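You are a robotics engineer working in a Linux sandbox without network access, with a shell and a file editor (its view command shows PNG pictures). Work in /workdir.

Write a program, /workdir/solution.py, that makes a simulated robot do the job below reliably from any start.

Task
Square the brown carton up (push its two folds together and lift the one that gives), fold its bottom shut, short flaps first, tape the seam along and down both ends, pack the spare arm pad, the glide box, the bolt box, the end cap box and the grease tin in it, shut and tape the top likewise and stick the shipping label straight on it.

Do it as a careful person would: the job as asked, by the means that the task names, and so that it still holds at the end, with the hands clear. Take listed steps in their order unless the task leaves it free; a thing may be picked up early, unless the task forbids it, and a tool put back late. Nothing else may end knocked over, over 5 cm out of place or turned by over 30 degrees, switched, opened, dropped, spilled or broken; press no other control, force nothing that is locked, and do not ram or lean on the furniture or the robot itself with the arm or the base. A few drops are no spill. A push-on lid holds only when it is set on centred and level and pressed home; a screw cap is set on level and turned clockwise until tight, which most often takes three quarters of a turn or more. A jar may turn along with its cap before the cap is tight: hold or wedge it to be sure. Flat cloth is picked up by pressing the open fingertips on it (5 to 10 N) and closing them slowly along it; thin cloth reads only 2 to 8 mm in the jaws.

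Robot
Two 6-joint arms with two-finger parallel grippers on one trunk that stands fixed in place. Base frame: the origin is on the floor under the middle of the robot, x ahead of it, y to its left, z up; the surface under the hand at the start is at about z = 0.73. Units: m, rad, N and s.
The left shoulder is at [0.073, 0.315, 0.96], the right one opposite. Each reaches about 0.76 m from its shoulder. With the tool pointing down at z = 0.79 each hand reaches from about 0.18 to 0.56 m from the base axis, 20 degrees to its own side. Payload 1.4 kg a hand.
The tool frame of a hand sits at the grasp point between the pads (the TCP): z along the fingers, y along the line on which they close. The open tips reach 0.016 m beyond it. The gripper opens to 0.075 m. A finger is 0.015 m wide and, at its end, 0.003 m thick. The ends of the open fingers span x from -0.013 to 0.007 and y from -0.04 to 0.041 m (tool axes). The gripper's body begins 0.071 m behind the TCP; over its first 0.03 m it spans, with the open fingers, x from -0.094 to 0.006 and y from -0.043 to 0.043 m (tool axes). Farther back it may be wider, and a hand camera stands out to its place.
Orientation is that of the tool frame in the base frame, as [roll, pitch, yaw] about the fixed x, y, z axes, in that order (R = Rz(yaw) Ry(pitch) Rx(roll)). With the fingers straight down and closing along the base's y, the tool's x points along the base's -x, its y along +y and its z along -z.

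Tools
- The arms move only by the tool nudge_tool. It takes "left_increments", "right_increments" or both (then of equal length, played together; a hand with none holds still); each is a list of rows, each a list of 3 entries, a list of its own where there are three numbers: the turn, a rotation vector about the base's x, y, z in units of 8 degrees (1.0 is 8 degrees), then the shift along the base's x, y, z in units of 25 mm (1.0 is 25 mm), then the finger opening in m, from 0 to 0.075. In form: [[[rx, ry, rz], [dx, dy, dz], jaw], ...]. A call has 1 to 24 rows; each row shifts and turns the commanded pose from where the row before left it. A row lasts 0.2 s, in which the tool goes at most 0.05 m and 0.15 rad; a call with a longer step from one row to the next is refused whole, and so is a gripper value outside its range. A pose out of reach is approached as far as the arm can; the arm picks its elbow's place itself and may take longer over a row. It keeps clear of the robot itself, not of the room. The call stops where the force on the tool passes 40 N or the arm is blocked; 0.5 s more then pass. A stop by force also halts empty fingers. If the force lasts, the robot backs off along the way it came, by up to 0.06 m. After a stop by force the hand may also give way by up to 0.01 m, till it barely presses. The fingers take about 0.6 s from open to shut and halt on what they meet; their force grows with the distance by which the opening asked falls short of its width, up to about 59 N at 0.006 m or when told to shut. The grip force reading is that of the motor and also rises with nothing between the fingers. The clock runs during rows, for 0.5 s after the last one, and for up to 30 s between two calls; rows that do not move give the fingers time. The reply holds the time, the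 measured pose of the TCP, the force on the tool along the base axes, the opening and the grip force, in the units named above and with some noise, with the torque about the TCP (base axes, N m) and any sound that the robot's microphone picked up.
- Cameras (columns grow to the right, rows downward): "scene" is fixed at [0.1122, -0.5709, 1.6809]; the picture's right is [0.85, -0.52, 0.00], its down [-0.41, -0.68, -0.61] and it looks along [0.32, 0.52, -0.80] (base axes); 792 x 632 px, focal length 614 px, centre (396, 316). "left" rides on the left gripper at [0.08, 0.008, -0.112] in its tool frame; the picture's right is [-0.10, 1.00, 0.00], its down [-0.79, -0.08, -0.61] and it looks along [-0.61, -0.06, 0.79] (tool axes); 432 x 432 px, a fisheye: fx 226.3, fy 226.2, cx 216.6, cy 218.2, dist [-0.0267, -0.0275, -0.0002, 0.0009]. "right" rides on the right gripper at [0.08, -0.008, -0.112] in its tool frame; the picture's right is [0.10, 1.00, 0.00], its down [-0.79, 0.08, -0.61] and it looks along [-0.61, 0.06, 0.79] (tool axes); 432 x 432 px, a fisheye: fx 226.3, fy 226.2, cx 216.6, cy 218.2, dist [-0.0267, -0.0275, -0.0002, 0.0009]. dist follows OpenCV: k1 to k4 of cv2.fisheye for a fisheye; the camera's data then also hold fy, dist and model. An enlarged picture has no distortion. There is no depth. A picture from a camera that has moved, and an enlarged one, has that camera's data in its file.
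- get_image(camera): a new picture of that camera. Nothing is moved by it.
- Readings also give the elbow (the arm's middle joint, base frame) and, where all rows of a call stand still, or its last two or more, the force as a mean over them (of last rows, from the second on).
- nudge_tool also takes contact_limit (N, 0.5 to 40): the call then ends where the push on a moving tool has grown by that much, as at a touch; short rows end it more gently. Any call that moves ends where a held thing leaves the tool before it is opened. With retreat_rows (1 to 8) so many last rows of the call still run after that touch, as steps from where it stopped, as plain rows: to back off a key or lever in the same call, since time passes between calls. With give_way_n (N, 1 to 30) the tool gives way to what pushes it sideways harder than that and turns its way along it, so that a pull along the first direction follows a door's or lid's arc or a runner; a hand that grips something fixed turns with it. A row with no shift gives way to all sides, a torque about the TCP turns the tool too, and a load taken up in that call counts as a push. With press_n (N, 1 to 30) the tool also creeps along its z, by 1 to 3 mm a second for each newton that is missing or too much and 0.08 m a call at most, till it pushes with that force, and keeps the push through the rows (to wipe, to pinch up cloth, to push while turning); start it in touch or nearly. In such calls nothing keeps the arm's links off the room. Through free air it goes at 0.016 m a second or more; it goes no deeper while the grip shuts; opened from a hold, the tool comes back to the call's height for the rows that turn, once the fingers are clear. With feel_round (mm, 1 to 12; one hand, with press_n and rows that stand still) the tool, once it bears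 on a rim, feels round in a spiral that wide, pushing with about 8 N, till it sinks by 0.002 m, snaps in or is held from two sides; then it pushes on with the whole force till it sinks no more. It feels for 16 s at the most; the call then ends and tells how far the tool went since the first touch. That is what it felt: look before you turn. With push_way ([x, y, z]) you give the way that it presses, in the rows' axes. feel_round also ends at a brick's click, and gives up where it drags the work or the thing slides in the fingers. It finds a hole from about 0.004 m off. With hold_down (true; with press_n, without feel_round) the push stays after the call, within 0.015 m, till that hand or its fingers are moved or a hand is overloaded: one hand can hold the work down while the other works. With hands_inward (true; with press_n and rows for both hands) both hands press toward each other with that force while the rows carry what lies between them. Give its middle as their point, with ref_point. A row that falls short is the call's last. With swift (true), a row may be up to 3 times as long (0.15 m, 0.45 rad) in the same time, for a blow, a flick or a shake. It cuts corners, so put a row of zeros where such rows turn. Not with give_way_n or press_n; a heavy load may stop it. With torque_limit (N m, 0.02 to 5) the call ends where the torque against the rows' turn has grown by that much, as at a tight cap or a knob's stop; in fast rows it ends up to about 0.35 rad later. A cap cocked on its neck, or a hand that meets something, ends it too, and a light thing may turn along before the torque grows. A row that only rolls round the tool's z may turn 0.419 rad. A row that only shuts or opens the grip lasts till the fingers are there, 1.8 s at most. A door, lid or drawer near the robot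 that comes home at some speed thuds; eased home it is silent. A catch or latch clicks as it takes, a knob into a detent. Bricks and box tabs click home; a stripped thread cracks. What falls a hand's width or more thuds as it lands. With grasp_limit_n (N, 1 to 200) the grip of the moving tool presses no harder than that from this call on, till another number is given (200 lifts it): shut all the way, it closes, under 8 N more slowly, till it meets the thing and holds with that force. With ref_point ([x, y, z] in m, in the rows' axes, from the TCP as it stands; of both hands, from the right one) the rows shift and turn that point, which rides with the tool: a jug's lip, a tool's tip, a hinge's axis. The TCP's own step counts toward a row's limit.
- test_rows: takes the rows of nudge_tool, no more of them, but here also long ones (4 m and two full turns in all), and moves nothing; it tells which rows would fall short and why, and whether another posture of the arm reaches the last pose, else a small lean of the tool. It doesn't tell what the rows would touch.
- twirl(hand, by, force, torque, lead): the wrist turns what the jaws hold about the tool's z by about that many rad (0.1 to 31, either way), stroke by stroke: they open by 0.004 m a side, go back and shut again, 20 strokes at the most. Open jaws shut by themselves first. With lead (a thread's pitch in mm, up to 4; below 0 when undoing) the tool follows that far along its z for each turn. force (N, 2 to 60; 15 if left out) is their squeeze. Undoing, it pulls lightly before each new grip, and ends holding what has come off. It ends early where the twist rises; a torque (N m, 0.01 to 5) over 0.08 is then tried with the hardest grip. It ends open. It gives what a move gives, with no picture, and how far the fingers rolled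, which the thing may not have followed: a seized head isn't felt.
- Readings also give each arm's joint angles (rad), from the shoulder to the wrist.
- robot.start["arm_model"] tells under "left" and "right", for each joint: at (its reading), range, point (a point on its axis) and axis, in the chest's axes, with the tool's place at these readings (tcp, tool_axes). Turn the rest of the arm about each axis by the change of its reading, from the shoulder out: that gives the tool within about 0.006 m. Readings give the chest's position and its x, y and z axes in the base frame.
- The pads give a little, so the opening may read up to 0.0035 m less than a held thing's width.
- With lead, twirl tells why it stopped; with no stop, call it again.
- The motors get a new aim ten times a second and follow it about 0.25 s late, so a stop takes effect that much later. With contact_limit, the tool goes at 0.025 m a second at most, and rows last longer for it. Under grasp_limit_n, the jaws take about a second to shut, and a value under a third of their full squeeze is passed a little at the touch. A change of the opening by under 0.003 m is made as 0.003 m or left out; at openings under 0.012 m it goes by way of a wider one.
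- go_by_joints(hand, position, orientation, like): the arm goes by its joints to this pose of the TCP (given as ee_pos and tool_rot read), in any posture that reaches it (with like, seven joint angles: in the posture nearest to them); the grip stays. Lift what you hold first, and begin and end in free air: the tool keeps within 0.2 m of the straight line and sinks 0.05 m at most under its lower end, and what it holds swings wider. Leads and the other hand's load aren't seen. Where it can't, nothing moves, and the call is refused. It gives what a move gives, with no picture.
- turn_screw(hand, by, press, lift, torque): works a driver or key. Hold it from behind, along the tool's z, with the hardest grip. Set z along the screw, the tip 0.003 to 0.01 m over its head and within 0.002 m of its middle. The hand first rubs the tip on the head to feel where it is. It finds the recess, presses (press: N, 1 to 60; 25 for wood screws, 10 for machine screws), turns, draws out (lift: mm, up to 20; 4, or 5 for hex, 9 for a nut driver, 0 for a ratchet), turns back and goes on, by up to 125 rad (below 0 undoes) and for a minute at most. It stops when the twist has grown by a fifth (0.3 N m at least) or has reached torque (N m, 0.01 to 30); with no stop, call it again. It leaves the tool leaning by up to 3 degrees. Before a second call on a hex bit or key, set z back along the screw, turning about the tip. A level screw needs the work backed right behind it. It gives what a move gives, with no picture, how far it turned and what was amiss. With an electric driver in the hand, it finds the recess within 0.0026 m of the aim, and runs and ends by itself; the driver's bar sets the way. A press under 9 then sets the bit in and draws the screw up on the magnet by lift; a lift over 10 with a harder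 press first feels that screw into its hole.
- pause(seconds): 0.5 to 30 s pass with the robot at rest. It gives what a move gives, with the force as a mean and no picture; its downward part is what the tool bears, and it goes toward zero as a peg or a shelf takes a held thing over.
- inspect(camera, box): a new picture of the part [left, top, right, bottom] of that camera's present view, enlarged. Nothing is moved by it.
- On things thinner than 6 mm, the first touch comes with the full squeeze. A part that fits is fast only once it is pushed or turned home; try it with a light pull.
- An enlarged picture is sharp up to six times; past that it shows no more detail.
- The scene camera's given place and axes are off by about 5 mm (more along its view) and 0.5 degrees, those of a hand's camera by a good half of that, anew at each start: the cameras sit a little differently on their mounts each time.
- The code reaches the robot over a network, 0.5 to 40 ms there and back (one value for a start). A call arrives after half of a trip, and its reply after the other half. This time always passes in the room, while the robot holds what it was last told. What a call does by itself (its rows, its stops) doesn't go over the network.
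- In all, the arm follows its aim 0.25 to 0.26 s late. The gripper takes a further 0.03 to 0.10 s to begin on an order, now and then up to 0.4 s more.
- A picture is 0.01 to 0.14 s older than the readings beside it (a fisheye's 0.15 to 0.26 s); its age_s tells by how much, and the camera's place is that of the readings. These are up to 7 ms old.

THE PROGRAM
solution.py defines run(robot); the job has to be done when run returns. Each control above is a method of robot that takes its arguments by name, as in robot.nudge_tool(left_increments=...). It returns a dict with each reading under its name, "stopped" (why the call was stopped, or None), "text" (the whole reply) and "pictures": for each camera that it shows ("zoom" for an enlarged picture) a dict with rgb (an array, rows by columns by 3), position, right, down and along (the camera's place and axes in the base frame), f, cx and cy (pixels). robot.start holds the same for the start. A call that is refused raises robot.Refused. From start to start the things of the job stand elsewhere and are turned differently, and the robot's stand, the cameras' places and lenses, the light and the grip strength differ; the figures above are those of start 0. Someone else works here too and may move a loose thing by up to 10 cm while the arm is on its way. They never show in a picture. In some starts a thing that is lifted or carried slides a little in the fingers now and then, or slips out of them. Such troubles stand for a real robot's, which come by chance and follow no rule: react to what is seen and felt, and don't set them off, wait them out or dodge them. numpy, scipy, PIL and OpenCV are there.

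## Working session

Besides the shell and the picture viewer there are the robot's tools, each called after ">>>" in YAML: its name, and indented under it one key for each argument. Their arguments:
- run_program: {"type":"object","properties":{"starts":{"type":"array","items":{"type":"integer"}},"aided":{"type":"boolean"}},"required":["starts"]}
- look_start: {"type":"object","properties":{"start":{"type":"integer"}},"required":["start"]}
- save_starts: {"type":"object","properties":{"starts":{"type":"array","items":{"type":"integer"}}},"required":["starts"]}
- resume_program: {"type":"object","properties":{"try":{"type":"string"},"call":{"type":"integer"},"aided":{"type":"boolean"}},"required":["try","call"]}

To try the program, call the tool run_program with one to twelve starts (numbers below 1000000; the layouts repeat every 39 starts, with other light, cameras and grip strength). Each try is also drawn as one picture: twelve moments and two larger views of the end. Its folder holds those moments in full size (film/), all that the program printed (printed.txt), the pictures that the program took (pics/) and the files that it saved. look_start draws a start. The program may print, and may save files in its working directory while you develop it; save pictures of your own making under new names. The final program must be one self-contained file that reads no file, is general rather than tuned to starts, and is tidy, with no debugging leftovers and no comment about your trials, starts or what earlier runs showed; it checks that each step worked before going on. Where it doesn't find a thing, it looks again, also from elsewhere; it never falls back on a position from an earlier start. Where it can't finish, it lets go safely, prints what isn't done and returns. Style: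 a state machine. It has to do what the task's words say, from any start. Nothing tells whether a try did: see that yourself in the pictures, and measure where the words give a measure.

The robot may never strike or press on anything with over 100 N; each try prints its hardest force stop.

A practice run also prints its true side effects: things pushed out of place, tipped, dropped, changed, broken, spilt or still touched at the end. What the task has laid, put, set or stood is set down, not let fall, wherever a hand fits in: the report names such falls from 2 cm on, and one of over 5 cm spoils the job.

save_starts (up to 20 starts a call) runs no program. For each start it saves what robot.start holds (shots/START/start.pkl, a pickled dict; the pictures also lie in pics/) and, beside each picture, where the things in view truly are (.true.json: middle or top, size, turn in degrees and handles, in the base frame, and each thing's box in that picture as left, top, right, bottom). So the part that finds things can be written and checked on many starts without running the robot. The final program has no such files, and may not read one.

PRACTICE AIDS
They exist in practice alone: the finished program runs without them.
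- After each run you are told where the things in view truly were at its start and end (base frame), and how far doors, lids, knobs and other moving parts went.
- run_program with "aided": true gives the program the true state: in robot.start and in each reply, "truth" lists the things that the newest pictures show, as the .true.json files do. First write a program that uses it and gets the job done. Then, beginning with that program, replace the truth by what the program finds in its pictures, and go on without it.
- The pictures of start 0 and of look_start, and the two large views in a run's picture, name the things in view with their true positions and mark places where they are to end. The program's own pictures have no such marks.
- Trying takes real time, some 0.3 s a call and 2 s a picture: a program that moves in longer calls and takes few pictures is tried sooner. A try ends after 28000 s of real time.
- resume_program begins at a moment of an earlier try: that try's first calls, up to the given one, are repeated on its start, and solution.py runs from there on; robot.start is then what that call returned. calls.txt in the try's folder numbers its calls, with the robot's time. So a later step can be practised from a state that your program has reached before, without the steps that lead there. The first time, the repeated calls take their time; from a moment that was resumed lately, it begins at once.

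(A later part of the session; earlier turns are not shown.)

```bash
cd /workdir; dev/dd 2>&1 | cut -c1-170 | grep -v 'trunk . 0.0[12][0-9]@[0-9]*$' | head -70; python3 dev/build.py; cat dev/build.py; cat dev/spy.py
```

```text
1 stand_up reach l 0.009@438 +3
2 squeeze around l -0.005@376 end cap; around r -0.001@329 packing
2 square_up around l -0.004@329 end cap
2 stand_up reach l -0.035@438 +3
3 stand_up reach l 0.012@438 +3
4 stand_up reach l -0.035@438 +3
5 stand_up reach l -0.025@438 +3
6 squeeze around l 0.002@358 order b; around r 0.000@329 packing
7 pack carton l 0.002@132
8 squeeze around r 0.004@345 packing
8 stand_up reach l -0.035@438 +3
9 squeeze around l -0.002@358 end cap; around r 0.002@329 packing
9 square_up around l -0.000@329 end cap
10 squeeze around l 0.003@358 spare a
10 stand_up reach l -0.035@438 +3
10 pack carton l 0.001@132
11 squeeze around l 0.003@376 spare a
11 stand_up reach l -0.035@438 +3
11 pack carton l -0.000@132
12 squeeze around l -0.003@376 spare a; around r -0.002@345 packing
12 square_up around l -0.001@329 spare a
12 pack carton l 0.002@132
13 stand_up reach l -0.035@438 +3
14 stand_up reach l -0.011@438 +3
14 turn_carton reach r 0.005@250 +3
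16 stand_up reach l -0.035@438 +3
17 stand_up reach l 0.029@438 +3
18 pack carton l 0.001@132
19 turn_gun around r 0.000@163 label
19 squeeze around r -0.005@329 gun
19 tape around r 0.004@137 label
19 return_gun around r 0.000@137 label
"""build.py final | build.py [stop=STATE] [resume=RUN:STATE] [NAME=python] [extra=file]"""
import sys,glob,pickle,base64,os
R='/workdir/'; args=dict(a.split('=',1) for a in sys.argv[1:] if '=' in a)
src=''.join(open(R+'src/%s.py'%f).read() for f in('head','geometry','shapes','body','vision','arms','eyes','poses','job') if os.path.exists(R+'src/%s.py'%f))
if 'final' in sys.argv: src=''.join(l for l in src.splitlines(True) if not l.rstrip().endswith('# dev'))
else:
    src+=open(R+'dev/common.py').read()+open(R+'dev/spy.py').read()+'STOP=%r\nSTATE=None\n'%args.pop('stop',None)
    if 'resume' in args:
        run,name=args.pop('resume').split(':'); run=glob.glob(R+'runs/%s*'%run)[0]; st=pickle.load(open(run+'/marks.pkl','rb'))[name]
        src+='STATE=pickle.loads(base64.b64decode(%r))\n'%base64.b64encode(pickle.dumps(st)); src+='array=np.array;METAS=%r\n'%{c:{k:v for k,v in p.items() if k!='rgb'}|{'shape':p['rgb'].shape} for c,p in pickle.load(open(R+'shots/%s/start.pkl'%run.split('start')[-1],'rb'))['pictures'].items()}; print('resume',os.path.basename(run),'call',st['n'])
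    if 'extra' in args: src+=open(args.pop('extra')).read()
    src+=''.join('%s=%s\n'%kv for kv in args.items())
compile(src,'solution.py','exec'); open(R+'solution.py','w').write(src)

# ---------------------------------------------------------------- dev only
import pickle, time, base64
np.set_printoptions(precision=1, suppress=True, linewidth=200)
class Spy:
    def __init__(s, robot):
        s.robot, s.start, s.Refused, s.n, s.truth, s.shots = robot, robot.start, robot.Refused, 0, {}, []
        s.log = open('log.txt', 'w'); s.box = None; s.gauge = np.eye(4); s.marks = {}; s.clock = 0
        s.take(robot.start)
    def take(s, r):
        s.now = r.get('truth') or []
        for t in s.now: s.truth[t['name']] = t
        if s.now: s.box = truth_carton(s.now, s.box)
    def __getattr__(s, name):
        def call(**kw):
            s.n += 1; r = getattr(s.robot, name)(**kw); s.clock = r.get('clock', s.clock)
            if name in ('get_image', 'inspect'): s.take(r)
            odd = {k: v for k, v in r.items() if not (k.startswith(('left_', 'right_', 'chest')) or 'stops so far' in k or 'joints allow' in k or 'times; it' in k or k in ('text', 'clock', 'pictures', 'truth', 'taken', 'arm_model')) and v is not None}
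            if odd and not QUIET(odd): log('   !', name, str(odd)[:170])
            return r
        return call
QUIET = lambda odd: False
def log(*a): print(SPY.n, *a, file=SPY.log, flush=True)
def fmt(v):
    if isinstance(v, float): return '%.2f' % v
    if isinstance(v, (list, tuple)): return '[' + ' '.join(map(fmt, v)) + ']'
    if isinstance(v, dict): return '{' + ' '.join(k[:1] + ':' + fmt(x) for k, x in v.items()) + '}'
    return ' '.join(str(v).split())
def true_text():
    if not SPY.box: return ''
    K, th, fl = SPY.box; K = SPY.gauge @ K
    ends = ['/'.join('%.0f' % fl[w, e] if (w, e) in fl else '?' for w in WALLS) for e in (-1, 1)]
    return 'T[%.3f %.3f %.3f] a[%.2f %.2f %.2f] b%.0f tilt %.0f open %.1f bot %s top %s' % (*K[:3, 3], *K[:3, 0], np.arctan2(-K[0, 1], K[1, 1]) / DEG, np.arcsin(K[2, 1]) / DEG, th / DEG, *ends)
def state_of():
    j = SPY.job; plain = lambda o: {k: v for k, v in o.__dict__.items() if k not in ('robot', 'arms', 'eyes', 'arm', 'scene', 'reply', 'held', 'carton')}
    return dict(job=plain(j), eyes=plain(j.eyes), arms={h: plain(j.arms[h]) for h in HANDS}, held={h: j.arms[h].held and tuple(j.arms[h].held) for h in HANDS},
                carton=j.eyes.carton and tuple(j.eyes.carton), n=SPY.n, gauge=SPY.gauge, box=SPY.box, truth=SPY.truth, reply={k: v for k, v in j.arms.reply.items() if k not in ('pictures', 'text', 'truth')})
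def restore(j, st):
    j.__dict__.update(st['job']); j.eyes.__dict__.update(st['eyes']); j.eyes.carton = st['carton'] and Carton(*st['carton'])
    for h in HANDS: j.arms[h].__dict__.update(st['arms'][h]); j.arms[h].held = st['held'][h] and Held(*st['held'][h])
def note(tag, views=None, carton=None, thing=None, **kw):
    text = ' '.join(k + ' ' + fmt(v) for k, v in kw.items())
    if tag == 'survey' and SPY.box:
        E = SPY.job.eyes; SPY.gauge = E.carton.middle() @ inv(SPY.box[0]); SPY.gauge = slid(np.eye(4), (*SPY.gauge[:2, 3], heading(SPY.gauge)))
        text += ' gauge ' + off(E.carton.middle(), SPY.box[0]); P = _true_poses(SPY.truth.values())
        text += ''.join(' | %s %.0f %.0f %.0f' % (n[:5], *((E.things[n] - SPY.gauge @ P[n])[:2, 3] * 1000), 0 if 'tin' in n else ((heading(E.things[n]) - heading(SPY.gauge @ P[n])) / DEG + 90) % 180 - 90) for n in P)
    if carton:
        M = carton.middle(); text += ' at %.3f %.3f %.0f open %.0f flaps %s' % (*carton.place[:2, 3], heading(carton.place) / DEG, carton.opening / DEG, '/'.join('%.0f' % a for a in carton.flaps / DEG))
        if SPY.box:
            K = SPY.gauge @ SPY.box[0]; text += ' err %s %.1f ' % (fmt((M - K)[:3, 3] * 1000), ((np.arctan2(M[1, 1], M[0, 1]) - np.arctan2(K[1, 1], K[0, 1])) / DEG + 90) % 180 - 90) + true_text()[true_text().index('tilt'):]
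    if thing:
        name, pose = thing; P = _true_poses(SPY.truth.values()); text += ' ' + name + ' at %.3f %.3f %.3f %.0f' % (*pose[:3, 3], heading(pose) / DEG) + (' err ' + fmt(off(pose, SPY.gauge @ P[name])) if name in P else '')
    log(tag, text)
    if views:
        pickle.dump(dict(state=state_of(), found=carton and tuple(carton), thing=thing, views=[(v.camera, v.call, v.meta, v.reply) for v in views]), open('n%04d_%s.pkl' % (SPY.n, tag.replace(' ', '_')), 'wb'))
def say(tag, *hands):
    A = SPY.job.arms
    for h in hands or HANDS:
        T, C = A.pose(h), A[h].goal
        log('  ', tag, h[0], 'dp', fmt(((T - C)[:3, 3] * 1000).round().astype(int)), 'F', fmt(A.force(h)), 'jaw %.1f' % (1000 * A.opening(h)))
def peek(tag, radius=0.27):
    E = SPY.job.eyes
    if not SPY.box: log('  ', tag); return 0
    E.overlook(SPY.box[0][:3, 3], radius); log('  ', tag, true_text(), 'F', *[fmt(SPY.job.arms.force(h).round().astype(int)) for h in HANDS]); return SPY.box[1] / DEG
def mark(state):
    SPY.marks[state] = pickle.loads(pickle.dumps(dict(state_of(), state=state))); pickle.dump(SPY.marks, open('marks.pkl', 'wb')); log('== %s t=%.0f' % (state, SPY.clock))
    return None if state == STOP else state
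_view_of = Eyes.view_of
def view_of(self, camera, picture):
    v = _view_of(self, camera, picture); v.call = SPY.n; v.meta = {k: x for k, x in picture.items() if k != 'rgb'}
    v.reply = {k: x for k, x in self.arms.reply.items() if k.startswith(('left_', 'right_'))}; return v
Eyes.view_of = view_of
def spy(job, state):
    global SPY
    SPY = Spy(job.arms.robot); SPY.job = job; job.arms.robot = job.eyes.robot = SPY
    if STATE:
        restore(job, STATE); SPY.n, SPY.gauge, SPY.box, state = STATE['n'], STATE['gauge'], STATE['box'], STATE['state']; SPY.truth = dict(STATE['truth'], **SPY.truth)
    return job, state
_eyes_init = Eyes.__init__
def eyes_init(self, robot, arms):
    if STATE: robot.start['pictures'] = {c: dict(m, rgb=np.zeros(m['shape'], np.uint8)) for c, m in METAS.items()}
    _eyes_init(self, robot, arms)
Eyes.__init__ = eyes_init
```

>>> run_program:
  starts: [0,1,2,4,6,7,9,12,13,16,18,19]
  aided: true

```text
start 0: the program crashed; ended at 30 s after 23 calls; force stops 0; side effects: none; picture: runs/079_start0/film.png
truly, at the start (base frame, m): spare arm pad middle [0.39, 0.377, 0.754], turned 89.0 degrees; brown carton inside top [0.437, 0.059, 0.818], turned -85.0 degrees; glide box middle [0.599, 0.334, 0.761], turned 89.0 degrees; bolt box middle [0.504, 0.33, 0.757], turned 89.0 degrees; end cap box middle [0.601, 0.429, 0.759], turned 179.0 degrees; grease tin middle [0.496, 0.426, 0.757], turned 89.0 degrees; shipping label middle [0.524, -0.477, 0.817], turned -91.0 degrees; packing board middle [0.511, -0.407, 0.736], turned -91.0 degrees; red tape gun middle [0.506, -0.321, 0.771], turned -1.0 degrees; label feeder middle [0.55, -0.477, 0.779], turned -91.0 degrees; brown carton back bottom flap middle [0.402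, -0.114, 0.742], turned to 0.0 degrees (shut 90.0, open 0.0); teal work t-shirt middle [0.477, 0.672, 0.774], its own corners (two of the hem, then the upper outer ends) [[0.383, 0.664, 0.734], [0.488, 0.692, 0.732], [0.397, 0.544, 0.742], [0.408, 0.732, 0.731]], the middle of its top edge [0.588, 0.64, 0.734], 12% lying open; order board middle [0.485, 0.376, 0.736], turned 89.0 degrees; brown carton back wall middle [0.496, -0.106, 0.742], turned to 178.0 degrees (shut 90.0, open 0.0)
truly, at the end (base frame, m): brown carton middle [0.481, 0.063, 0.732], turned -85.0 degrees; spare arm pad middle [0.39, 0.377, 0.754], turned 89.0 degrees; brown carton inside top [0.437, 0.059, 0.818], turned -85.0 degrees; glide box middle [0.599, 0.334, 0.761], turned 89.0 degrees; bolt box middle [0.504, 0.33, 0.757], turned 89.0 degrees; end cap box middle [0.601, 0.429, 0.759], turned 179.0 degrees; grease tin middle [0.496, 0.426, 0.757], turned 89.0 degrees; shipping label middle [0.524, -0.477, 0.817], turned -91.0 degrees; order board middle [0.485, 0.376, 0.736], turned 89.0 degrees; label feeder middle [0.55, -0.477, 0.779], turned -91.0 degrees; packing board middle [0.511, -0.407, 0.736], turned -91.0 degrees; red tape gun middle [0.506, -0.321, 0.771], turned -1.0 degrees; teal work t-shirt middle [0.477, 0.672, 0.774], its own corners (two of the hem, then the upper outer ends) [[0.383, 0.664, 0.734], [0.488, 0.692, 0.732], [0.397, 0.544, 0.742], [0.408, 0.732, 0.731]], the middle of its top edge [0.588, 0.64, 0.734], 12% lying open; brown carton right bottom flap middle [0.409, -0.149, 0.735], turned to -0.0 degrees (shut 90.0, open 0.0); brown carton back bottom flap middle [0.402, -0.114, 0.742], turned to 0.0 degrees (shut 90.0, open 0.0); brown carton left bottom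 flap middle [0.389, 0.09, 0.739], turned to 0.0 degrees (shut 90.0, open 0.0)
truly, parts that move: brown carton back bottom flap turns from 90 (shut) to 0 (open) degrees: 0 at the start, 0 to 0 on the way, 0 at the end; brown carton back wall turns from 90 (shut) to 0 (open) degrees: 178 at the start, 178 to 178 on the way, 178 at the end; brown carton left bottom flap turns from 90 (shut) to 0 (open) degrees: 0 at the start, 0 to 0 on the way, 0 at the end; brown carton left wall turns from 90 (shut) to 0 (open) degrees: 2 at the start, 2 to 2 on the way, 2 at the end; brown carton front bottom flap turns from 90 (shut) to 0 (open) degrees: 0 at the start, 0 to 0 on the way, 0 at the end; brown carton right bottom flap turns from 90 (shut) to 0 (open) degrees: -0 at the start, -0 to -0 on the way, -0 at the end; brown carton left top flap turns from 90 (shut) to 0 (open) degrees: 0 at the start, 0 to 0 on the way, 0 at the end; brown carton front top flap turns from 90 (shut) to 0 (open) degrees: 0 at the start, 0 to 0 on the way, 0 at the end
Traceback (most recent call last):
  File "solution.py", line 2067, in run
    state = mark(state)  # dev
  File "solution.py", line 2189, in mark
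    SPY.marks[state] = pickle.loads(pickle.dumps(dict(state_of(), state=state))); pickle.dump(SPY.marks, open('marks.pkl', 'wb')); log('== %s t=%.0f' % (state, SPY.clock))
                                    ~~~~~~~~~~~~^^^^^^^^^^^^^^^^^^^^^^^^^^^^^^^
_pickle.PicklingError: Can't pickle <class '<run_path>.Part'>: import of module '<run_path>' failed

start 1: the program did not end by itself; ended at 30 s after 23 calls; force stops 0; side effects: none; picture: runs/079_start1/film.png
truly, at the start (base frame, m): brown carton middle [0.439, 0.037, 0.732], turned -100.0 degrees; spare arm pad middle [0.496, 0.353, 0.754], turned 81.0 degrees; brown carton inside top [0.395, 0.045, 0.818], turned -100.0 degrees; glide box middle [0.698, 0.281, 0.761], turned 81.0 degrees; bolt box middle [0.603, 0.29, 0.757], turned 81.0 degrees; end cap box middle [0.712, 0.375, 0.759], turned 171.0 degrees; grease tin middle [0.608, 0.386, 0.757], turned 81.0 degrees; shipping label middle [0.539, -0.485, 0.817], turned -83.0 degrees; red tape gun middle [0.499, -0.333, 0.771], turned 7.0 degrees; packing board middle [0.516, -0.417, 0.736], turned -83.0 degrees; label feeder middle [0.565, -0.482, 0.779], turned -83.0 degrees; brown carton right bottom flap middle [0.314, -0.148, 0.735], turned to -0.0 degrees (shut 90.0, open 0.0); teal work t-shirt middle [0.477, 0.623, 0.774], its own corners (two of the hem, then the upper outer ends) [[0.383, 0.614, 0.734], [0.487, 0.642, 0.732], [0.396, 0.494, 0.742], [0.408, 0.682, 0.731]], the middle of its top edge [0.587, 0.59, 0.734], 12% lying open; brown carton back bottom flap middle [0.316, -0.113, 0.742], turned to 0.0 degrees (shut 90.0, open 0.0); brown carton back wall middle [0.408, -0.13, 0.742], turned to 178.0 degrees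 (shut 90.0, open 0.0); brown carton back top flap middle [0.501, -0.147, 0.742], turned to 0.0 degrees (shut 90.0, open 0.0)
truly, at the end (base frame, m): brown carton middle [0.439, 0.037, 0.732], turned -100.0 degrees; spare arm pad middle [0.496, 0.353, 0.754], turned 81.0 degrees; brown carton inside top [0.395, 0.045, 0.818], turned -100.0 degrees; glide box middle [0.698, 0.281, 0.761], turned 81.0 degrees; bolt box middle [0.603, 0.29, 0.757], turned 81.0 degrees; end cap box middle [0.712, 0.375, 0.759], turned 171.0 degrees; grease tin middle [0.608, 0.386, 0.757], turned 81.0 degrees; shipping label middle [0.539, -0.485, 0.817], turned -83.0 degrees; red tape gun middle [0.499, -0.333, 0.771], turned 7.0 degrees; packing board middle [0.516, -0.417, 0.736], turned -83.0 degrees; label feeder middle [0.565, -0.482, 0.779], turned -83.0 degrees; teal work t-shirt middle [0.477, 0.623, 0.774], its own corners (two of the hem, then the upper outer ends) [[0.383, 0.614, 0.734], [0.487, 0.642, 0.732], [0.396, 0.494, 0.742], [0.408, 0.682, 0.731]], the middle of its top edge [0.587, 0.59, 0.734], 12% lying open; brown carton right wall middle [0.402, -0.165, 0.735], turned to 2.0 degrees (shut 90.0, open 0.0); brown carton right bottom flap middle [0.314, -0.148, 0.735], turned to -0.0 degrees (shut 90.0, open 0.0); order board middle [0.59, 0.338, 0.736], turned 81.0 degrees; brown carton back wall middle [0.408, -0.13, 0.742], turned to 178.0 degrees (shut 90.0, open 0.0)
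truly, parts that move: brown carton right bottom flap turns from 90 (shut) to 0 (open) degrees: -0 at the start, -0 to -0 on the way, -0 at the end; brown carton back bottom flap turns from 90 (shut) to 0 (open) degrees: 0 at the start, 0 to 0 on the way, 0 at the end; brown carton back wall turns from 90 (shut) to 0 (open) degrees: 178 at the start, 178 to 178 on the way, 178 at the end; brown carton back top flap turns from 90 (shut) to 0 (open) degrees: 0 at the start, 0 to 0 on the way, 0 at the end; brown carton right wall turns from 90 (shut) to 0 (open) degrees: 2 at the start, 2 to 2 on the way, 2 at the end; brown carton left bottom flap turns from 90 (shut) to 0 (open) degrees: 0 at the start, 0 to 0 on the way, 0 at the end; brown carton left wall turns from 90 (shut) to 0 (open) degrees: 2 at the start, 2 to 2 on the way, 2 at the end; brown carton front bottom flap turns from 90 (shut) to 0 (open) degrees: 0 at the start, 0 to 0 on the way, 0 at the end

start 2: the program crashed; ended at 31 s after 23 calls; force stops 0; side effects: none; picture: runs/079_start2/film.png
truly, at the start (base frame, m): brown carton middle [0.418, 0.022, 0.732], turned -82.0 degrees; spare arm pad middle [0.763, 0.298, 0.754], turned -86.0 degrees; brown carton inside top [0.374, 0.016, 0.818], turned -82.0 degrees; glide box middle [0.551, 0.322, 0.761], turned -86.0 degrees; bolt box middle [0.645, 0.334, 0.757], turned -86.0 degrees; end cap box middle [0.558, 0.227, 0.759], turned 4.0 degrees; grease tin middle [0.662, 0.24, 0.757], turned -86.0 degrees; shipping label middle [0.533, -0.491, 0.817], turned -86.0 degrees; brown carton back bottom flap middle [0.347, -0.159, 0.742], turned to 0.0 degrees (shut 90.0, open 0.0); brown carton back wall middle [0.44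, -0.146, 0.742], turned to 178.0 degrees (shut 90.0, open 0.0); brown carton front bottom flap middle [0.325, 0.01, 0.732], turned to 0.0 degrees (shut 90.0, open 0.0); brown carton left bottom flap middle [0.324, 0.045, 0.739], turned to 0.0 degrees (shut 90.0, open 0.0); teal work t-shirt middle [0.477, 0.622, 0.774], its own corners (two of the hem, then the upper outer ends) [[0.383, 0.614, 0.734], [0.488, 0.642, 0.732], [0.397, 0.494, 0.742], [0.408, 0.682, 0.731]], the middle of its top edge [0.588, 0.59, 0.734], 12% lying open; brown carton left wall middle [0.413, 0.057, 0.739], turned to 2.0 degrees (shut 90.0, open 0.0); brown carton back top flap middle [0.533, -0.134, 0.742], turned to 0.0 degrees (shut 90.0, open 0.0); brown carton front top flap middle [0.511, 0.035, 0.732], turned to 0.0 degrees (shut 90.0, open 0.0)
truly, at the end (base frame, m): brown carton middle [0.418, 0.022, 0.732], turned -82.0 degrees; spare arm pad middle [0.763, 0.298, 0.754], turned -86.0 degrees; brown carton inside top [0.374, 0.016, 0.818], turned -82.0 degrees; glide box middle [0.551, 0.322, 0.761], turned -86.0 degrees; bolt box middle [0.645, 0.334, 0.757], turned -86.0 degrees; end cap box middle [0.558, 0.227, 0.759], turned 4.0 degrees; grease tin middle [0.662, 0.24, 0.757], turned -86.0 degrees; shipping label middle [0.533, -0.491, 0.817], turned -86.0 degrees; red tape gun middle [0.5, -0.338, 0.771], turned 4.0 degrees; packing board middle [0.513, -0.422, 0.736], turned -86.0 degrees; label feeder middle [0.559, -0.489, 0.779], turned -86.0 degrees; teal work t-shirt middle [0.477, 0.622, 0.774], its own corners (two of the hem, then the upper outer ends) [[0.383, 0.614, 0.734], [0.488, 0.642, 0.732], [0.397, 0.494, 0.742], [0.408, 0.682, 0.731]], the middle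 of its top edge [0.588, 0.59, 0.734], 12% lying open; brown carton right bottom flap middle [0.356, -0.193, 0.735], turned to -0.0 degrees (shut 90.0, open 0.0); brown carton back bottom flap middle [0.347, -0.159, 0.742], turned to 0.0 degrees (shut 90.0, open 0.0); brown carton back wall middle [0.44, -0.146, 0.742], turned to 178.0 degrees (shut 90.0, open 0.0); brown carton back top flap middle [0.533, -0.134, 0.742], turned to 0.0 degrees (shut 90.0, open 0.0)
truly, parts that move: brown carton back bottom flap turns from 90 (shut) to 0 (open) degrees: 0 at the start, 0 to 0 on the way, 0 at the end; brown carton back wall turns from 90 (shut) to 0 (open) degrees: 178 at the start, 178 to 178 on the way, 178 at the end; brown carton front bottom flap turns from 90 (shut) to 0 (open) degrees: 0 at the start, 0 to 0 on the way, 0 at the end; brown carton left bottom flap turns from 90 (shut) to 0 (open) degrees: 0 at the start, 0 to 0 on the way, 0 at the end; brown carton left wall turns from 90 (shut) to 0 (open) degrees: 2 at the start, 2 to 2 on the way, 2 at the end; brown carton back top flap turns from 90 (shut) to 0 (open) degrees: 0 at the start, 0 to 0 on the way, 0 at the end; brown carton front top flap turns from 90 (shut) to 0 (open) degrees: 0 at the start, 0 to 0 on the way, 0 at the end; brown carton right bottom flap turns from 90 (shut) to 0 (open) degrees: -0 at the start, -0 to -0 on the way, -0 at the end
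Traceback (most recent call last):
  File "solution.py", line 2067, in run
    state = mark(state)  # dev
  File "solution.py", line 2189, in mark
    SPY.marks[state] = pickle.loads(pickle.dumps(dict(state_of(), state=state))); pickle.dump(SPY.marks, open('marks.pkl', 'wb')); log('== %s t=%.0f' % (state, SPY.clock))
                                    ~~~~~~~~~~~~^^^^^^^^^^^^^^^^^^^^^^^^^^^^^^^
_pickle.PicklingError: Can't pickle <class '<run_path>.Part'>: import of module '<run_path>' failed

start 4: the program crashed; ended at 31 s after 23 calls; force stops 0; side effects: none; picture: runs/079_start4/film.png
truly, at the start (base frame, m): spare arm pad middle [0.591, 0.296, 0.754], turned -94.0 degrees; brown carton inside top [0.408, 0.04, 0.818], turned -106.0 degrees; glide box middle [0.384, 0.35, 0.761], turned -94.0 degrees; bolt box middle [0.479, 0.349, 0.757], turned -94.0 degrees; end cap box middle [0.377, 0.256, 0.759], turned -4.0 degrees; grease tin middle [0.483, 0.253, 0.757], turned -94.0 degrees; shipping label middle [0.543, -0.512, 0.817], turned -85.0 degrees; brown carton back bottom flap middle [0.314, -0.11, 0.742], turned to 0.0 degrees (shut 90.0, open 0.0); brown carton right bottom flap middle [0.308, -0.145, 0.735], turned to -0.0 degrees (shut 90.0, open 0.0); brown carton front bottom flap middle [0.361, 0.053, 0.732], turned to 0.0 degrees (shut 90.0, open 0.0); brown carton left bottom flap middle [0.375, 0.086, 0.739], turned to 0.0 degrees (shut 90.0, open 0.0); brown carton back wall middle [0.404, -0.136, 0.742], turned to 178.0 degrees (shut 90.0, open 0.0); brown carton right wall middle [0.394, -0.17, 0.735], turned to 2.0 degrees (shut 90.0, open 0.0); order board middle [0.496, 0.302, 0.736], turned -94.0 degrees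; brown carton left wall middle [0.461, 0.061, 0.739], turned to 2.0 degrees (shut 90.0, open 0.0); brown carton back top flap middle [0.494, -0.162, 0.742], turned to 0.0 degrees (shut 90.0, open 0.0)
truly, at the end (base frame, m): brown carton middle [0.451, 0.027, 0.732], turned -106.0 degrees; spare arm pad middle [0.591, 0.296, 0.754], turned -94.0 degrees; brown carton inside top [0.408, 0.04, 0.818], turned -106.0 degrees; glide box middle [0.384, 0.35, 0.761], turned -94.0 degrees; bolt box middle [0.479, 0.349, 0.757], turned -94.0 degrees; end cap box middle [0.377, 0.256, 0.759], turned -4.0 degrees; grease tin middle [0.483, 0.253, 0.757], turned -94.0 degrees; shipping label middle [0.543, -0.512, 0.817], turned -85.0 degrees; red tape gun middle [0.507, -0.359, 0.771], turned 5.0 degrees; packing board middle [0.522, -0.444, 0.736], turned -85.0 degrees; order board middle [0.496, 0.302, 0.736], turned -94.0 degrees; teal work t-shirt middle [0.477, 0.622, 0.774], its own corners (two of the hem, then the upper outer ends) [[0.383, 0.614, 0.734], [0.488, 0.642, 0.732], [0.397, 0.494, 0.742], [0.408, 0.682, 0.731]], the middle of its top edge [0.588, 0.59, 0.734], 12% lying open; label feeder middle [0.569, -0.51, 0.779], turned -85.0 degrees; brown carton right wall middle [0.394, -0.17, 0.735], turned to 2.0 degrees (shut 90.0, open 0.0); brown carton right bottom flap middle [0.308, -0.145, 0.735], turned to -0.0 degrees (shut 90.0, open 0.0); brown carton back wall middle [0.404, -0.136, 0.742], turned to 178.0 degrees (shut 90.0, open 0.0)
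truly, parts that move: brown carton back bottom flap turns from 90 (shut) to 0 (open) degrees: 0 at the start, 0 to 0 on the way, 0 at the end; brown carton right bottom flap turns from 90 (shut) to 0 (open) degrees: -0 at the start, -0 to -0 on the way, -0 at the end; brown carton front bottom flap turns from 90 (shut) to 0 (open) degrees: 0 at the start, 0 to 0 on the way, 0 at the end; brown carton left bottom flap turns from 90 (shut) to 0 (open) degrees: 0 at the start, 0 to 0 on the way, 0 at the end; brown carton back wall turns from 90 (shut) to 0 (open) degrees: 178 at the start, 178 to 178 on the way, 178 at the end; brown carton right wall turns from 90 (shut) to 0 (open) degrees: 2 at the start, 2 to 2 on the way, 2 at the end; brown carton left wall turns from 90 (shut) to 0 (open) degrees: 2 at the start, 2 to 2 on the way, 2 at the end; brown carton back top flap turns from 90 (shut) to 0 (open) degrees: 0 at the start, 0 to 0 on the way, 0 at the end
Traceback (most recent call last):
  File "solution.py", line 2067, in run
    state = mark(state)  # dev
  File "solution.py", line 2189, in mark
    SPY.marks[state] = pickle.loads(pickle.dumps(dict(state_of(), state=state))); pickle.dump(SPY.marks, open('marks.pkl', 'wb')); log('== %s t=%.0f' % (state, SPY.clock))
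                                    ~~~~~~~~~~~~^^^^^^^^^^^^^^^^^^^^^^^^^^^^^^^
_pickle.PicklingError: Can't pickle <class '<run_path>.Part'>: import of module '<run_path>' failed

start 6: the program did not end by itself; ended at 32 s after 23 calls; force stops 0; side effects: none; picture: runs/079_start6/film.png
truly, at the start (base frame, m): brown carton middle [0.397, 0.182, 0.732], turned -86.0 degrees; spare arm pad middle [0.6, 0.438, 0.754], turned -93.0 degrees; brown carton inside top [0.353, 0.179, 0.818], turned -86.0 degrees; glide box middle [0.393, 0.49, 0.761], turned -93.0 degrees; bolt box middle [0.488, 0.49, 0.757], turned -93.0 degrees; end cap box middle [0.388, 0.395, 0.759], turned -3.0 degrees; grease tin middle [0.493, 0.394, 0.757], turned -93.0 degrees; shipping label middle [0.533, -0.332, 0.817], turned -88.0 degrees; brown carton back bottom flap middle [0.316, 0.005, 0.742], turned to 0.0 degrees (shut 90.0, open 0.0); brown carton right bottom flap middle [0.323, -0.029, 0.735], turned to -0.0 degrees (shut 90.0, open 0.0); brown carton back wall middle [0.41, 0.012, 0.742], turned to 178.0 degrees (shut 90.0, open 0.0); brown carton front bottom flap middle [0.303, 0.175, 0.732], turned to 0.0 degrees (shut 90.0, open 0.0); brown carton right wall middle [0.412, -0.023, 0.735], turned to 2.0 degrees (shut 90.0, open 0.0); brown carton left bottom flap middle [0.305, 0.21, 0.739], turned to 0.0 degrees (shut 90.0, open 0.0); order board middle [0.506, 0.444, 0.736], turned -93.0 degrees; brown carton left wall middle [0.394, 0.217, 0.739], turned to 2.0 degrees (shut 90.0, open 0.0)
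truly, at the end (base frame, m): brown carton middle [0.397, 0.182, 0.732], turned -86.0 degrees; spare arm pad middle [0.6, 0.438, 0.754], turned -93.0 degrees; brown carton inside top [0.353, 0.179, 0.818], turned -86.0 degrees; glide box middle [0.393, 0.49, 0.761], turned -93.0 degrees; bolt box middle [0.488, 0.49, 0.757], turned -93.0 degrees; end cap box middle [0.388, 0.395, 0.759], turned -3.0 degrees; grease tin middle [0.493, 0.394, 0.757], turned -93.0 degrees; shipping label middle [0.533, -0.332, 0.817], turned -88.0 degrees; order board middle [0.506, 0.444, 0.736], turned -93.0 degrees; label feeder middle [0.559, -0.331, 0.779], turned -88.0 degrees; brown carton left bottom flap middle [0.305, 0.21, 0.739], turned to 0.0 degrees (shut 90.0, open 0.0); brown carton left wall middle [0.394, 0.217, 0.739], turned to 2.0 degrees (shut 90.0, open 0.0); brown carton left top flap middle [0.484, 0.224, 0.739], turned to 0.0 degrees (shut 90.0, open 0.0); packing board middle [0.516, -0.262, 0.736], turned -88.0 degrees; brown carton front bottom flap middle [0.303, 0.175, 0.732], turned to 0.0 degrees (shut 90.0, open 0.0); brown carton front top flap middle [0.491, 0.189, 0.732], turned to 0.0 degrees (shut 90.0, open 0.0)
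truly, parts that move: brown carton back bottom flap turns from 90 (shut) to 0 (open) degrees: 0 at the start, 0 to 0 on the way, 0 at the end; brown carton right bottom flap turns from 90 (shut) to 0 (open) degrees: -0 at the start, -0 to -0 on the way, -0 at the end; brown carton back wall turns from 90 (shut) to 0 (open) degrees: 178 at the start, 178 to 178 on the way, 178 at the end; brown carton front bottom flap turns from 90 (shut) to 0 (open) degrees: 0 at the start, 0 to 0 on the way, 0 at the end; brown carton right wall turns from 90 (shut) to 0 (open) degrees: 2 at the start, 2 to 2 on the way, 2 at the end; brown carton left bottom flap turns from 90 (shut) to 0 (open) degrees: 0 at the start, 0 to 0 on the way, 0 at the end; brown carton left wall turns from 90 (shut) to 0 (open) degrees: 2 at the start, 2 to 2 on the way, 2 at the end; brown carton left top flap turns from 90 (shut) to 0 (open) degrees: 0 at the start, 0 to 0 on the way, 0 at the end

start 7: the program did not end by itself; ended at 31 s after 23 calls; force stops 0; side effects: none; picture: runs/079_start7/film.png
truly, at the start (base frame, m): spare arm pad middle [0.51, 0.264, 0.754], turned -94.0 degrees; brown carton inside top [0.335, -0.021, 0.818], turned -65.0 degrees; glide box middle [0.303, 0.317, 0.761], turned -94.0 degrees; bolt box middle [0.398, 0.316, 0.757], turned -94.0 degrees; end cap box middle [0.297, 0.222, 0.759], turned -4.0 degrees; grease tin middle [0.402, 0.22, 0.757], turned -94.0 degrees; shipping label middle [0.425, -0.549, 0.817], turned -89.0 degrees; brown carton front bottom flap middle [0.291, -0.042, 0.732], turned to 0.0 degrees (shut 90.0, open 0.0); brown carton left bottom flap middle [0.279, -0.008, 0.739], turned to 0.0 degrees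 (shut 90.0, open 0.0); brown carton left wall middle [0.361, 0.03, 0.739], turned to 2.0 degrees (shut 90.0, open 0.0); brown carton back bottom flap middle [0.363, -0.195, 0.742], turned to 0.0 degrees (shut 90.0, open 0.0); brown carton left top flap middle [0.442, 0.069, 0.739], turned to 0.0 degrees (shut 90.0, open 0.0); order board middle [0.415, 0.27, 0.736], turned -94.0 degrees; brown carton right bottom flap middle [0.382, -0.225, 0.735], turned to -0.0 degrees (shut 90.0, open 0.0); brown carton back wall middle [0.448, -0.155, 0.742], turned to 178.0 degrees (shut 90.0, open 0.0); brown carton front top flap middle [0.46, 0.039, 0.732], turned to 0.0 degrees (shut 90.0, open 0.0)
truly, at the end (base frame, m): brown carton middle [0.376, -0.002, 0.732], turned -65.0 degrees; spare arm pad middle [0.51, 0.264, 0.754], turned -94.0 degrees; brown carton inside top [0.335, -0.021, 0.818], turned -65.0 degrees; glide box middle [0.303, 0.317, 0.761], turned -94.0 degrees; bolt box middle [0.398, 0.316, 0.757], turned -94.0 degrees; end cap box middle [0.297, 0.222, 0.759], turned -4.0 degrees; grease tin middle [0.402, 0.22, 0.757], turned -94.0 degrees; shipping label middle [0.425, -0.549, 0.817], turned -89.0 degrees; red tape gun middle [0.4, -0.394, 0.771], turned 1.0 degrees; teal work t-shirt middle [0.377, 0.572, 0.774], its own corners (two of the hem, then the upper outer ends) [[0.283, 0.564, 0.734], [0.388, 0.592, 0.732], [0.297, 0.444, 0.742], [0.308, 0.632, 0.731]], the middle of its top edge [0.488, 0.54, 0.734], 12% lying open; packing board middle [0.408, -0.479, 0.736], turned -89.0 degrees; label feeder middle [0.451, -0.548, 0.779], turned -89.0 degrees; order board middle [0.415, 0.27, 0.736], turned -94.0 degrees; brown carton right bottom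 flap middle [0.382, -0.225, 0.735], turned to -0.0 degrees (shut 90.0, open 0.0); brown carton back bottom flap middle [0.363, -0.195, 0.742], turned to 0.0 degrees (shut 90.0, open 0.0); brown carton right wall middle [0.463, -0.187, 0.735], turned to 2.0 degrees (shut 90.0, open 0.0)
truly, parts that move: brown carton front bottom flap turns from 90 (shut) to 0 (open) degrees: 0 at the start, 0 to 0 on the way, 0 at the end; brown carton left bottom flap turns from 90 (shut) to 0 (open) degrees: 0 at the start, 0 to 0 on the way, 0 at the end; brown carton left wall turns from 90 (shut) to 0 (open) degrees: 2 at the start, 2 to 2 on the way, 2 at the end; brown carton back bottom flap turns from 90 (shut) to 0 (open) degrees: 0 at the start, 0 to 0 on the way, 0 at the end; brown carton left top flap turns from 90 (shut) to 0 (open) degrees: 0 at the start, 0 to 0 on the way, 0 at the end; brown carton right bottom flap turns from 90 (shut) to 0 (open) degrees: -0 at the start, -0 to -0 on the way, -0 at the end; brown carton back wall turns from 90 (shut) to 0 (open) degrees: 178 at the start, 178 to 178 on the way, 178 at the end; brown carton front top flap turns from 90 (shut) to 0 (open) degrees: 0 at the start, 0 to 0 on the way, 0 at the end

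start 9: the program crashed; ended at 37 s after 23 calls; force stops 0; side effects: none; picture: runs/079_start9/film.png
truly, at the start (base frame, m): brown carton middle [0.444, 0.139, 0.732], turned -87.0 degrees; spare arm pad middle [0.703, 0.415, 0.754], turned -81.0 degrees; brown carton inside top [0.4, 0.136, 0.818], turned -87.0 degrees; glide box middle [0.489, 0.423, 0.761], turned -81.0 degrees; bolt box middle [0.582, 0.442, 0.757], turned -81.0 degrees; end cap box middle [0.503, 0.329, 0.759], turned 9.0 degrees; grease tin middle [0.606, 0.35, 0.757], turned -81.0 degrees; shipping label middle [0.572, -0.391, 0.817], turned -92.0 degrees; brown carton back bottom flap middle [0.36, -0.036, 0.742], turned to 0.0 degrees (shut 90.0, open 0.0); brown carton front bottom flap middle [0.351, 0.133, 0.732], turned to 0.0 degrees (shut 90.0, open 0.0); brown carton back wall middle [0.454, -0.031, 0.742], turned to 178.0 degrees (shut 90.0, open 0.0); brown carton left bottom flap middle [0.353, 0.169, 0.739], turned to 0.0 degrees (shut 90.0, open 0.0); brown carton left wall middle [0.442, 0.174, 0.739], turned to 2.0 degrees (shut 90.0, open 0.0); brown carton back top flap middle [0.548, -0.026, 0.742], turned to 0.0 degrees (shut 90.0, open 0.0); teal work t-shirt middle [0.527, 0.722, 0.774], its own corners (two of the hem, then the upper outer ends) [[0.433, 0.714, 0.734], [0.538, 0.742, 0.732], [0.447, 0.594, 0.742], [0.458, 0.782, 0.731]], the middle of its top edge [0.638, 0.69, 0.734], 12% lying open; brown carton front top flap middle [0.538, 0.144, 0.732], turned to 0.0 degrees (shut 90.0, open 0.0)
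truly, at the end (base frame, m): brown carton middle [0.444, 0.139, 0.732], turned -87.0 degrees; spare arm pad middle [0.703, 0.415, 0.754], turned -81.0 degrees; brown carton inside top [0.4, 0.136, 0.818], turned -87.0 degrees; glide box middle [0.489, 0.423, 0.761], turned -81.0 degrees; bolt box middle [0.582, 0.442, 0.757], turned -81.0 degrees; end cap box middle [0.503, 0.329, 0.759], turned 9.0 degrees; grease tin middle [0.606, 0.35, 0.757], turned -81.0 degrees; shipping label middle [0.572, -0.391, 0.817], turned -92.0 degrees; label feeder middle [0.598, -0.392, 0.779], turned -92.0 degrees; packing board middle [0.559, -0.321, 0.736], turned -92.0 degrees; brown carton left bottom flap middle [0.353, 0.169, 0.739], turned to 0.0 degrees (shut 90.0, open 0.0); brown carton left wall middle [0.442, 0.174, 0.739], turned to 2.0 degrees (shut 90.0, open 0.0); order board middle [0.609, 0.401, 0.736], turned -81.0 degrees; red tape gun middle [0.555, -0.235, 0.771], turned -2.0 degrees; brown carton front bottom flap middle [0.351, 0.133, 0.732], turned to 0.0 degrees (shut 90.0, open 0.0); brown carton left top flap middle [0.532, 0.179, 0.739], turned to 0.0 degrees (shut 90.0, open 0.0)
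truly, parts that move: brown carton back bottom flap turns from 90 (shut) to 0 (open) degrees: 0 at the start, 0 to 0 on the way, 0 at the end; brown carton front bottom flap turns from 90 (shut) to 0 (open) degrees: 0 at the start, 0 to 0 on the way, 0 at the end; brown carton back wall turns from 90 (shut) to 0 (open) degrees: 178 at the start, 178 to 178 on the way, 178 at the end; brown carton left bottom flap turns from 90 (shut) to 0 (open) degrees: 0 at the start, 0 to 0 on the way, 0 at the end; brown carton left wall turns from 90 (shut) to 0 (open) degrees: 2 at the start, 2 to 2 on the way, 2 at the end; brown carton back top flap turns from 90 (shut) to 0 (open) degrees: 0 at the start, 0 to 0 on the way, 0 at the end; brown carton front top flap turns from 90 (shut) to 0 (open) degrees: 0 at the start, 0 to 0 on the way, 0 at the end; brown carton left top flap turns from 90 (shut) to 0 (open) degrees: 0 at the start, 0 to 0 on the way, 0 at the end
Traceback (most recent call last):
  File "solution.py", line 2067, in run
    state = mark(state)  # dev
  File "solution.py", line 2189, in mark
    SPY.marks[state] = pickle.loads(pickle.dumps(dict(state_of(), state=state))); pickle.dump(SPY.marks, open('marks.pkl', 'wb')); log('== %s t=%.0f' % (state, SPY.clock))
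                                    ~~~~~~~~~~~~^^^^^^^^^^^^^^^^^^^^^^^^^^^^^^^
_pickle.PicklingError: Can't pickle <class '<run_path>.Part'>: import of module '<run_path>' failed

start 12: the program crashed; ended at 33 s after 23 calls; force stops 0; side effects: none; picture: runs/079_start12/film.png
truly, at the start (base frame, m): brown carton middle [0.377, -0.034, 0.732], turned -86.0 degrees; spare arm pad middle [0.523, 0.229, 0.754], turned -98.0 degrees; brown carton inside top [0.333, -0.038, 0.818], turned -86.0 degrees; glide box middle [0.321, 0.297, 0.761], turned -98.0 degrees; bolt box middle [0.416, 0.289, 0.757], turned -98.0 degrees; end cap box middle [0.308, 0.203, 0.759], turned -8.0 degrees; grease tin middle [0.413, 0.194, 0.757], turned -98.0 degrees; shipping label middle [0.487, -0.537, 0.817], turned -84.0 degrees; brown carton back bottom flap middle [0.296, -0.211, 0.742], turned to 0.0 degrees (shut 90.0, open 0.0); brown carton front bottom flap middle [0.283, -0.041, 0.732], turned to 0.0 degrees (shut 90.0, open 0.0); order board middle [0.429, 0.242, 0.736], turned -98.0 degrees; brown carton back wall middle [0.39, -0.204, 0.742], turned to 178.0 degrees (shut 90.0, open 0.0); brown carton left bottom flap middle [0.285, -0.006, 0.739], turned to 0.0 degrees (shut 90.0, open 0.0); brown carton left wall middle [0.374, 0.001, 0.739], turned to 2.0 degrees (shut 90.0, open 0.0); brown carton back top flap middle [0.483, -0.197, 0.742], turned to 0.0 degrees (shut 90.0, open 0.0); brown carton front top flap middle [0.471, -0.027, 0.732], turned to 0.0 degrees (shut 90.0, open 0.0)
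truly, at the end (base frame, m): brown carton middle [0.377, -0.034, 0.732], turned -86.0 degrees; spare arm pad middle [0.523, 0.229, 0.754], turned -98.0 degrees; brown carton inside top [0.333, -0.038, 0.818], turned -86.0 degrees; glide box middle [0.321, 0.297, 0.761], turned -98.0 degrees; bolt box middle [0.416, 0.289, 0.757], turned -98.0 degrees; end cap box middle [0.308, 0.203, 0.759], turned -8.0 degrees; grease tin middle [0.413, 0.194, 0.757], turned -98.0 degrees; shipping label middle [0.487, -0.537, 0.817], turned -84.0 degrees; red tape gun middle [0.449, -0.385, 0.771], turned 6.0 degrees; teal work t-shirt middle [0.427, 0.572, 0.774], its own corners (two of the hem, then the upper outer ends) [[0.333, 0.564, 0.734], [0.438, 0.592, 0.732], [0.347, 0.444, 0.742], [0.358, 0.632, 0.731]], the middle of its top edge [0.538, 0.54, 0.734], 12% lying open; packing board middle [0.465, -0.469, 0.736], turned -84.0 degrees; label feeder middle [0.513, -0.534, 0.779], turned -84.0 degrees; brown carton right bottom flap middle [0.303, -0.245, 0.735], turned to -0.0 degrees (shut 90.0, open 0.0); brown carton back bottom flap middle [0.296, -0.211, 0.742], turned to 0.0 degrees (shut 90.0, open 0.0); order board middle [0.429, 0.242, 0.736], turned -98.0 degrees; brown carton back wall middle [0.39, -0.204, 0.742], turned to 178.0 degrees (shut 90.0, open 0.0)
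truly, parts that move: brown carton back bottom flap turns from 90 (shut) to 0 (open) degrees: 0 at the start, 0 to 0 on the way, 0 at the end; brown carton front bottom flap turns from 90 (shut) to 0 (open) degrees: 0 at the start, 0 to 0 on the way, 0 at the end; brown carton back wall turns from 90 (shut) to 0 (open) degrees: 178 at the start, 178 to 178 on the way, 178 at the end; brown carton left bottom flap turns from 90 (shut) to 0 (open) degrees: 0 at the start, 0 to 0 on the way, 0 at the end; brown carton left wall turns from 90 (shut) to 0 (open) degrees: 2 at the start, 2 to 2 on the way, 2 at the end; brown carton back top flap turns from 90 (shut) to 0 (open) degrees: 0 at the start, 0 to 0 on the way, 0 at the end; brown carton front top flap turns from 90 (shut) to 0 (open) degrees: 0 at the start, 0 to 0 on the way, 0 at the end; brown carton right bottom flap turns from 90 (shut) to 0 (open) degrees: -0 at the start, -0 to -0 on the way, -0 at the end
Traceback (most recent call last):
  File "solution.py", line 2067, in run
    state = mark(state)  # dev
  File "solution.py", line 2189, in mark
    SPY.marks[state] = pickle.loads(pickle.dumps(dict(state_of(), state=state))); pickle.dump(SPY.marks, open('marks.pkl', 'wb')); log('== %s t=%.0f' % (state, SPY.clock))
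                                    ~~~~~~~~~~~~^^^^^^^^^^^^^^^^^^^^^^^^^^^^^^^
_pickle.PicklingError: Can't pickle <class '<run_path>.Part'>: import of module '<run_path>' failed

start 13: the program crashed; ended at 37 s after 23 calls; force stops 0; side effects: none; picture: runs/079_start13/film.png
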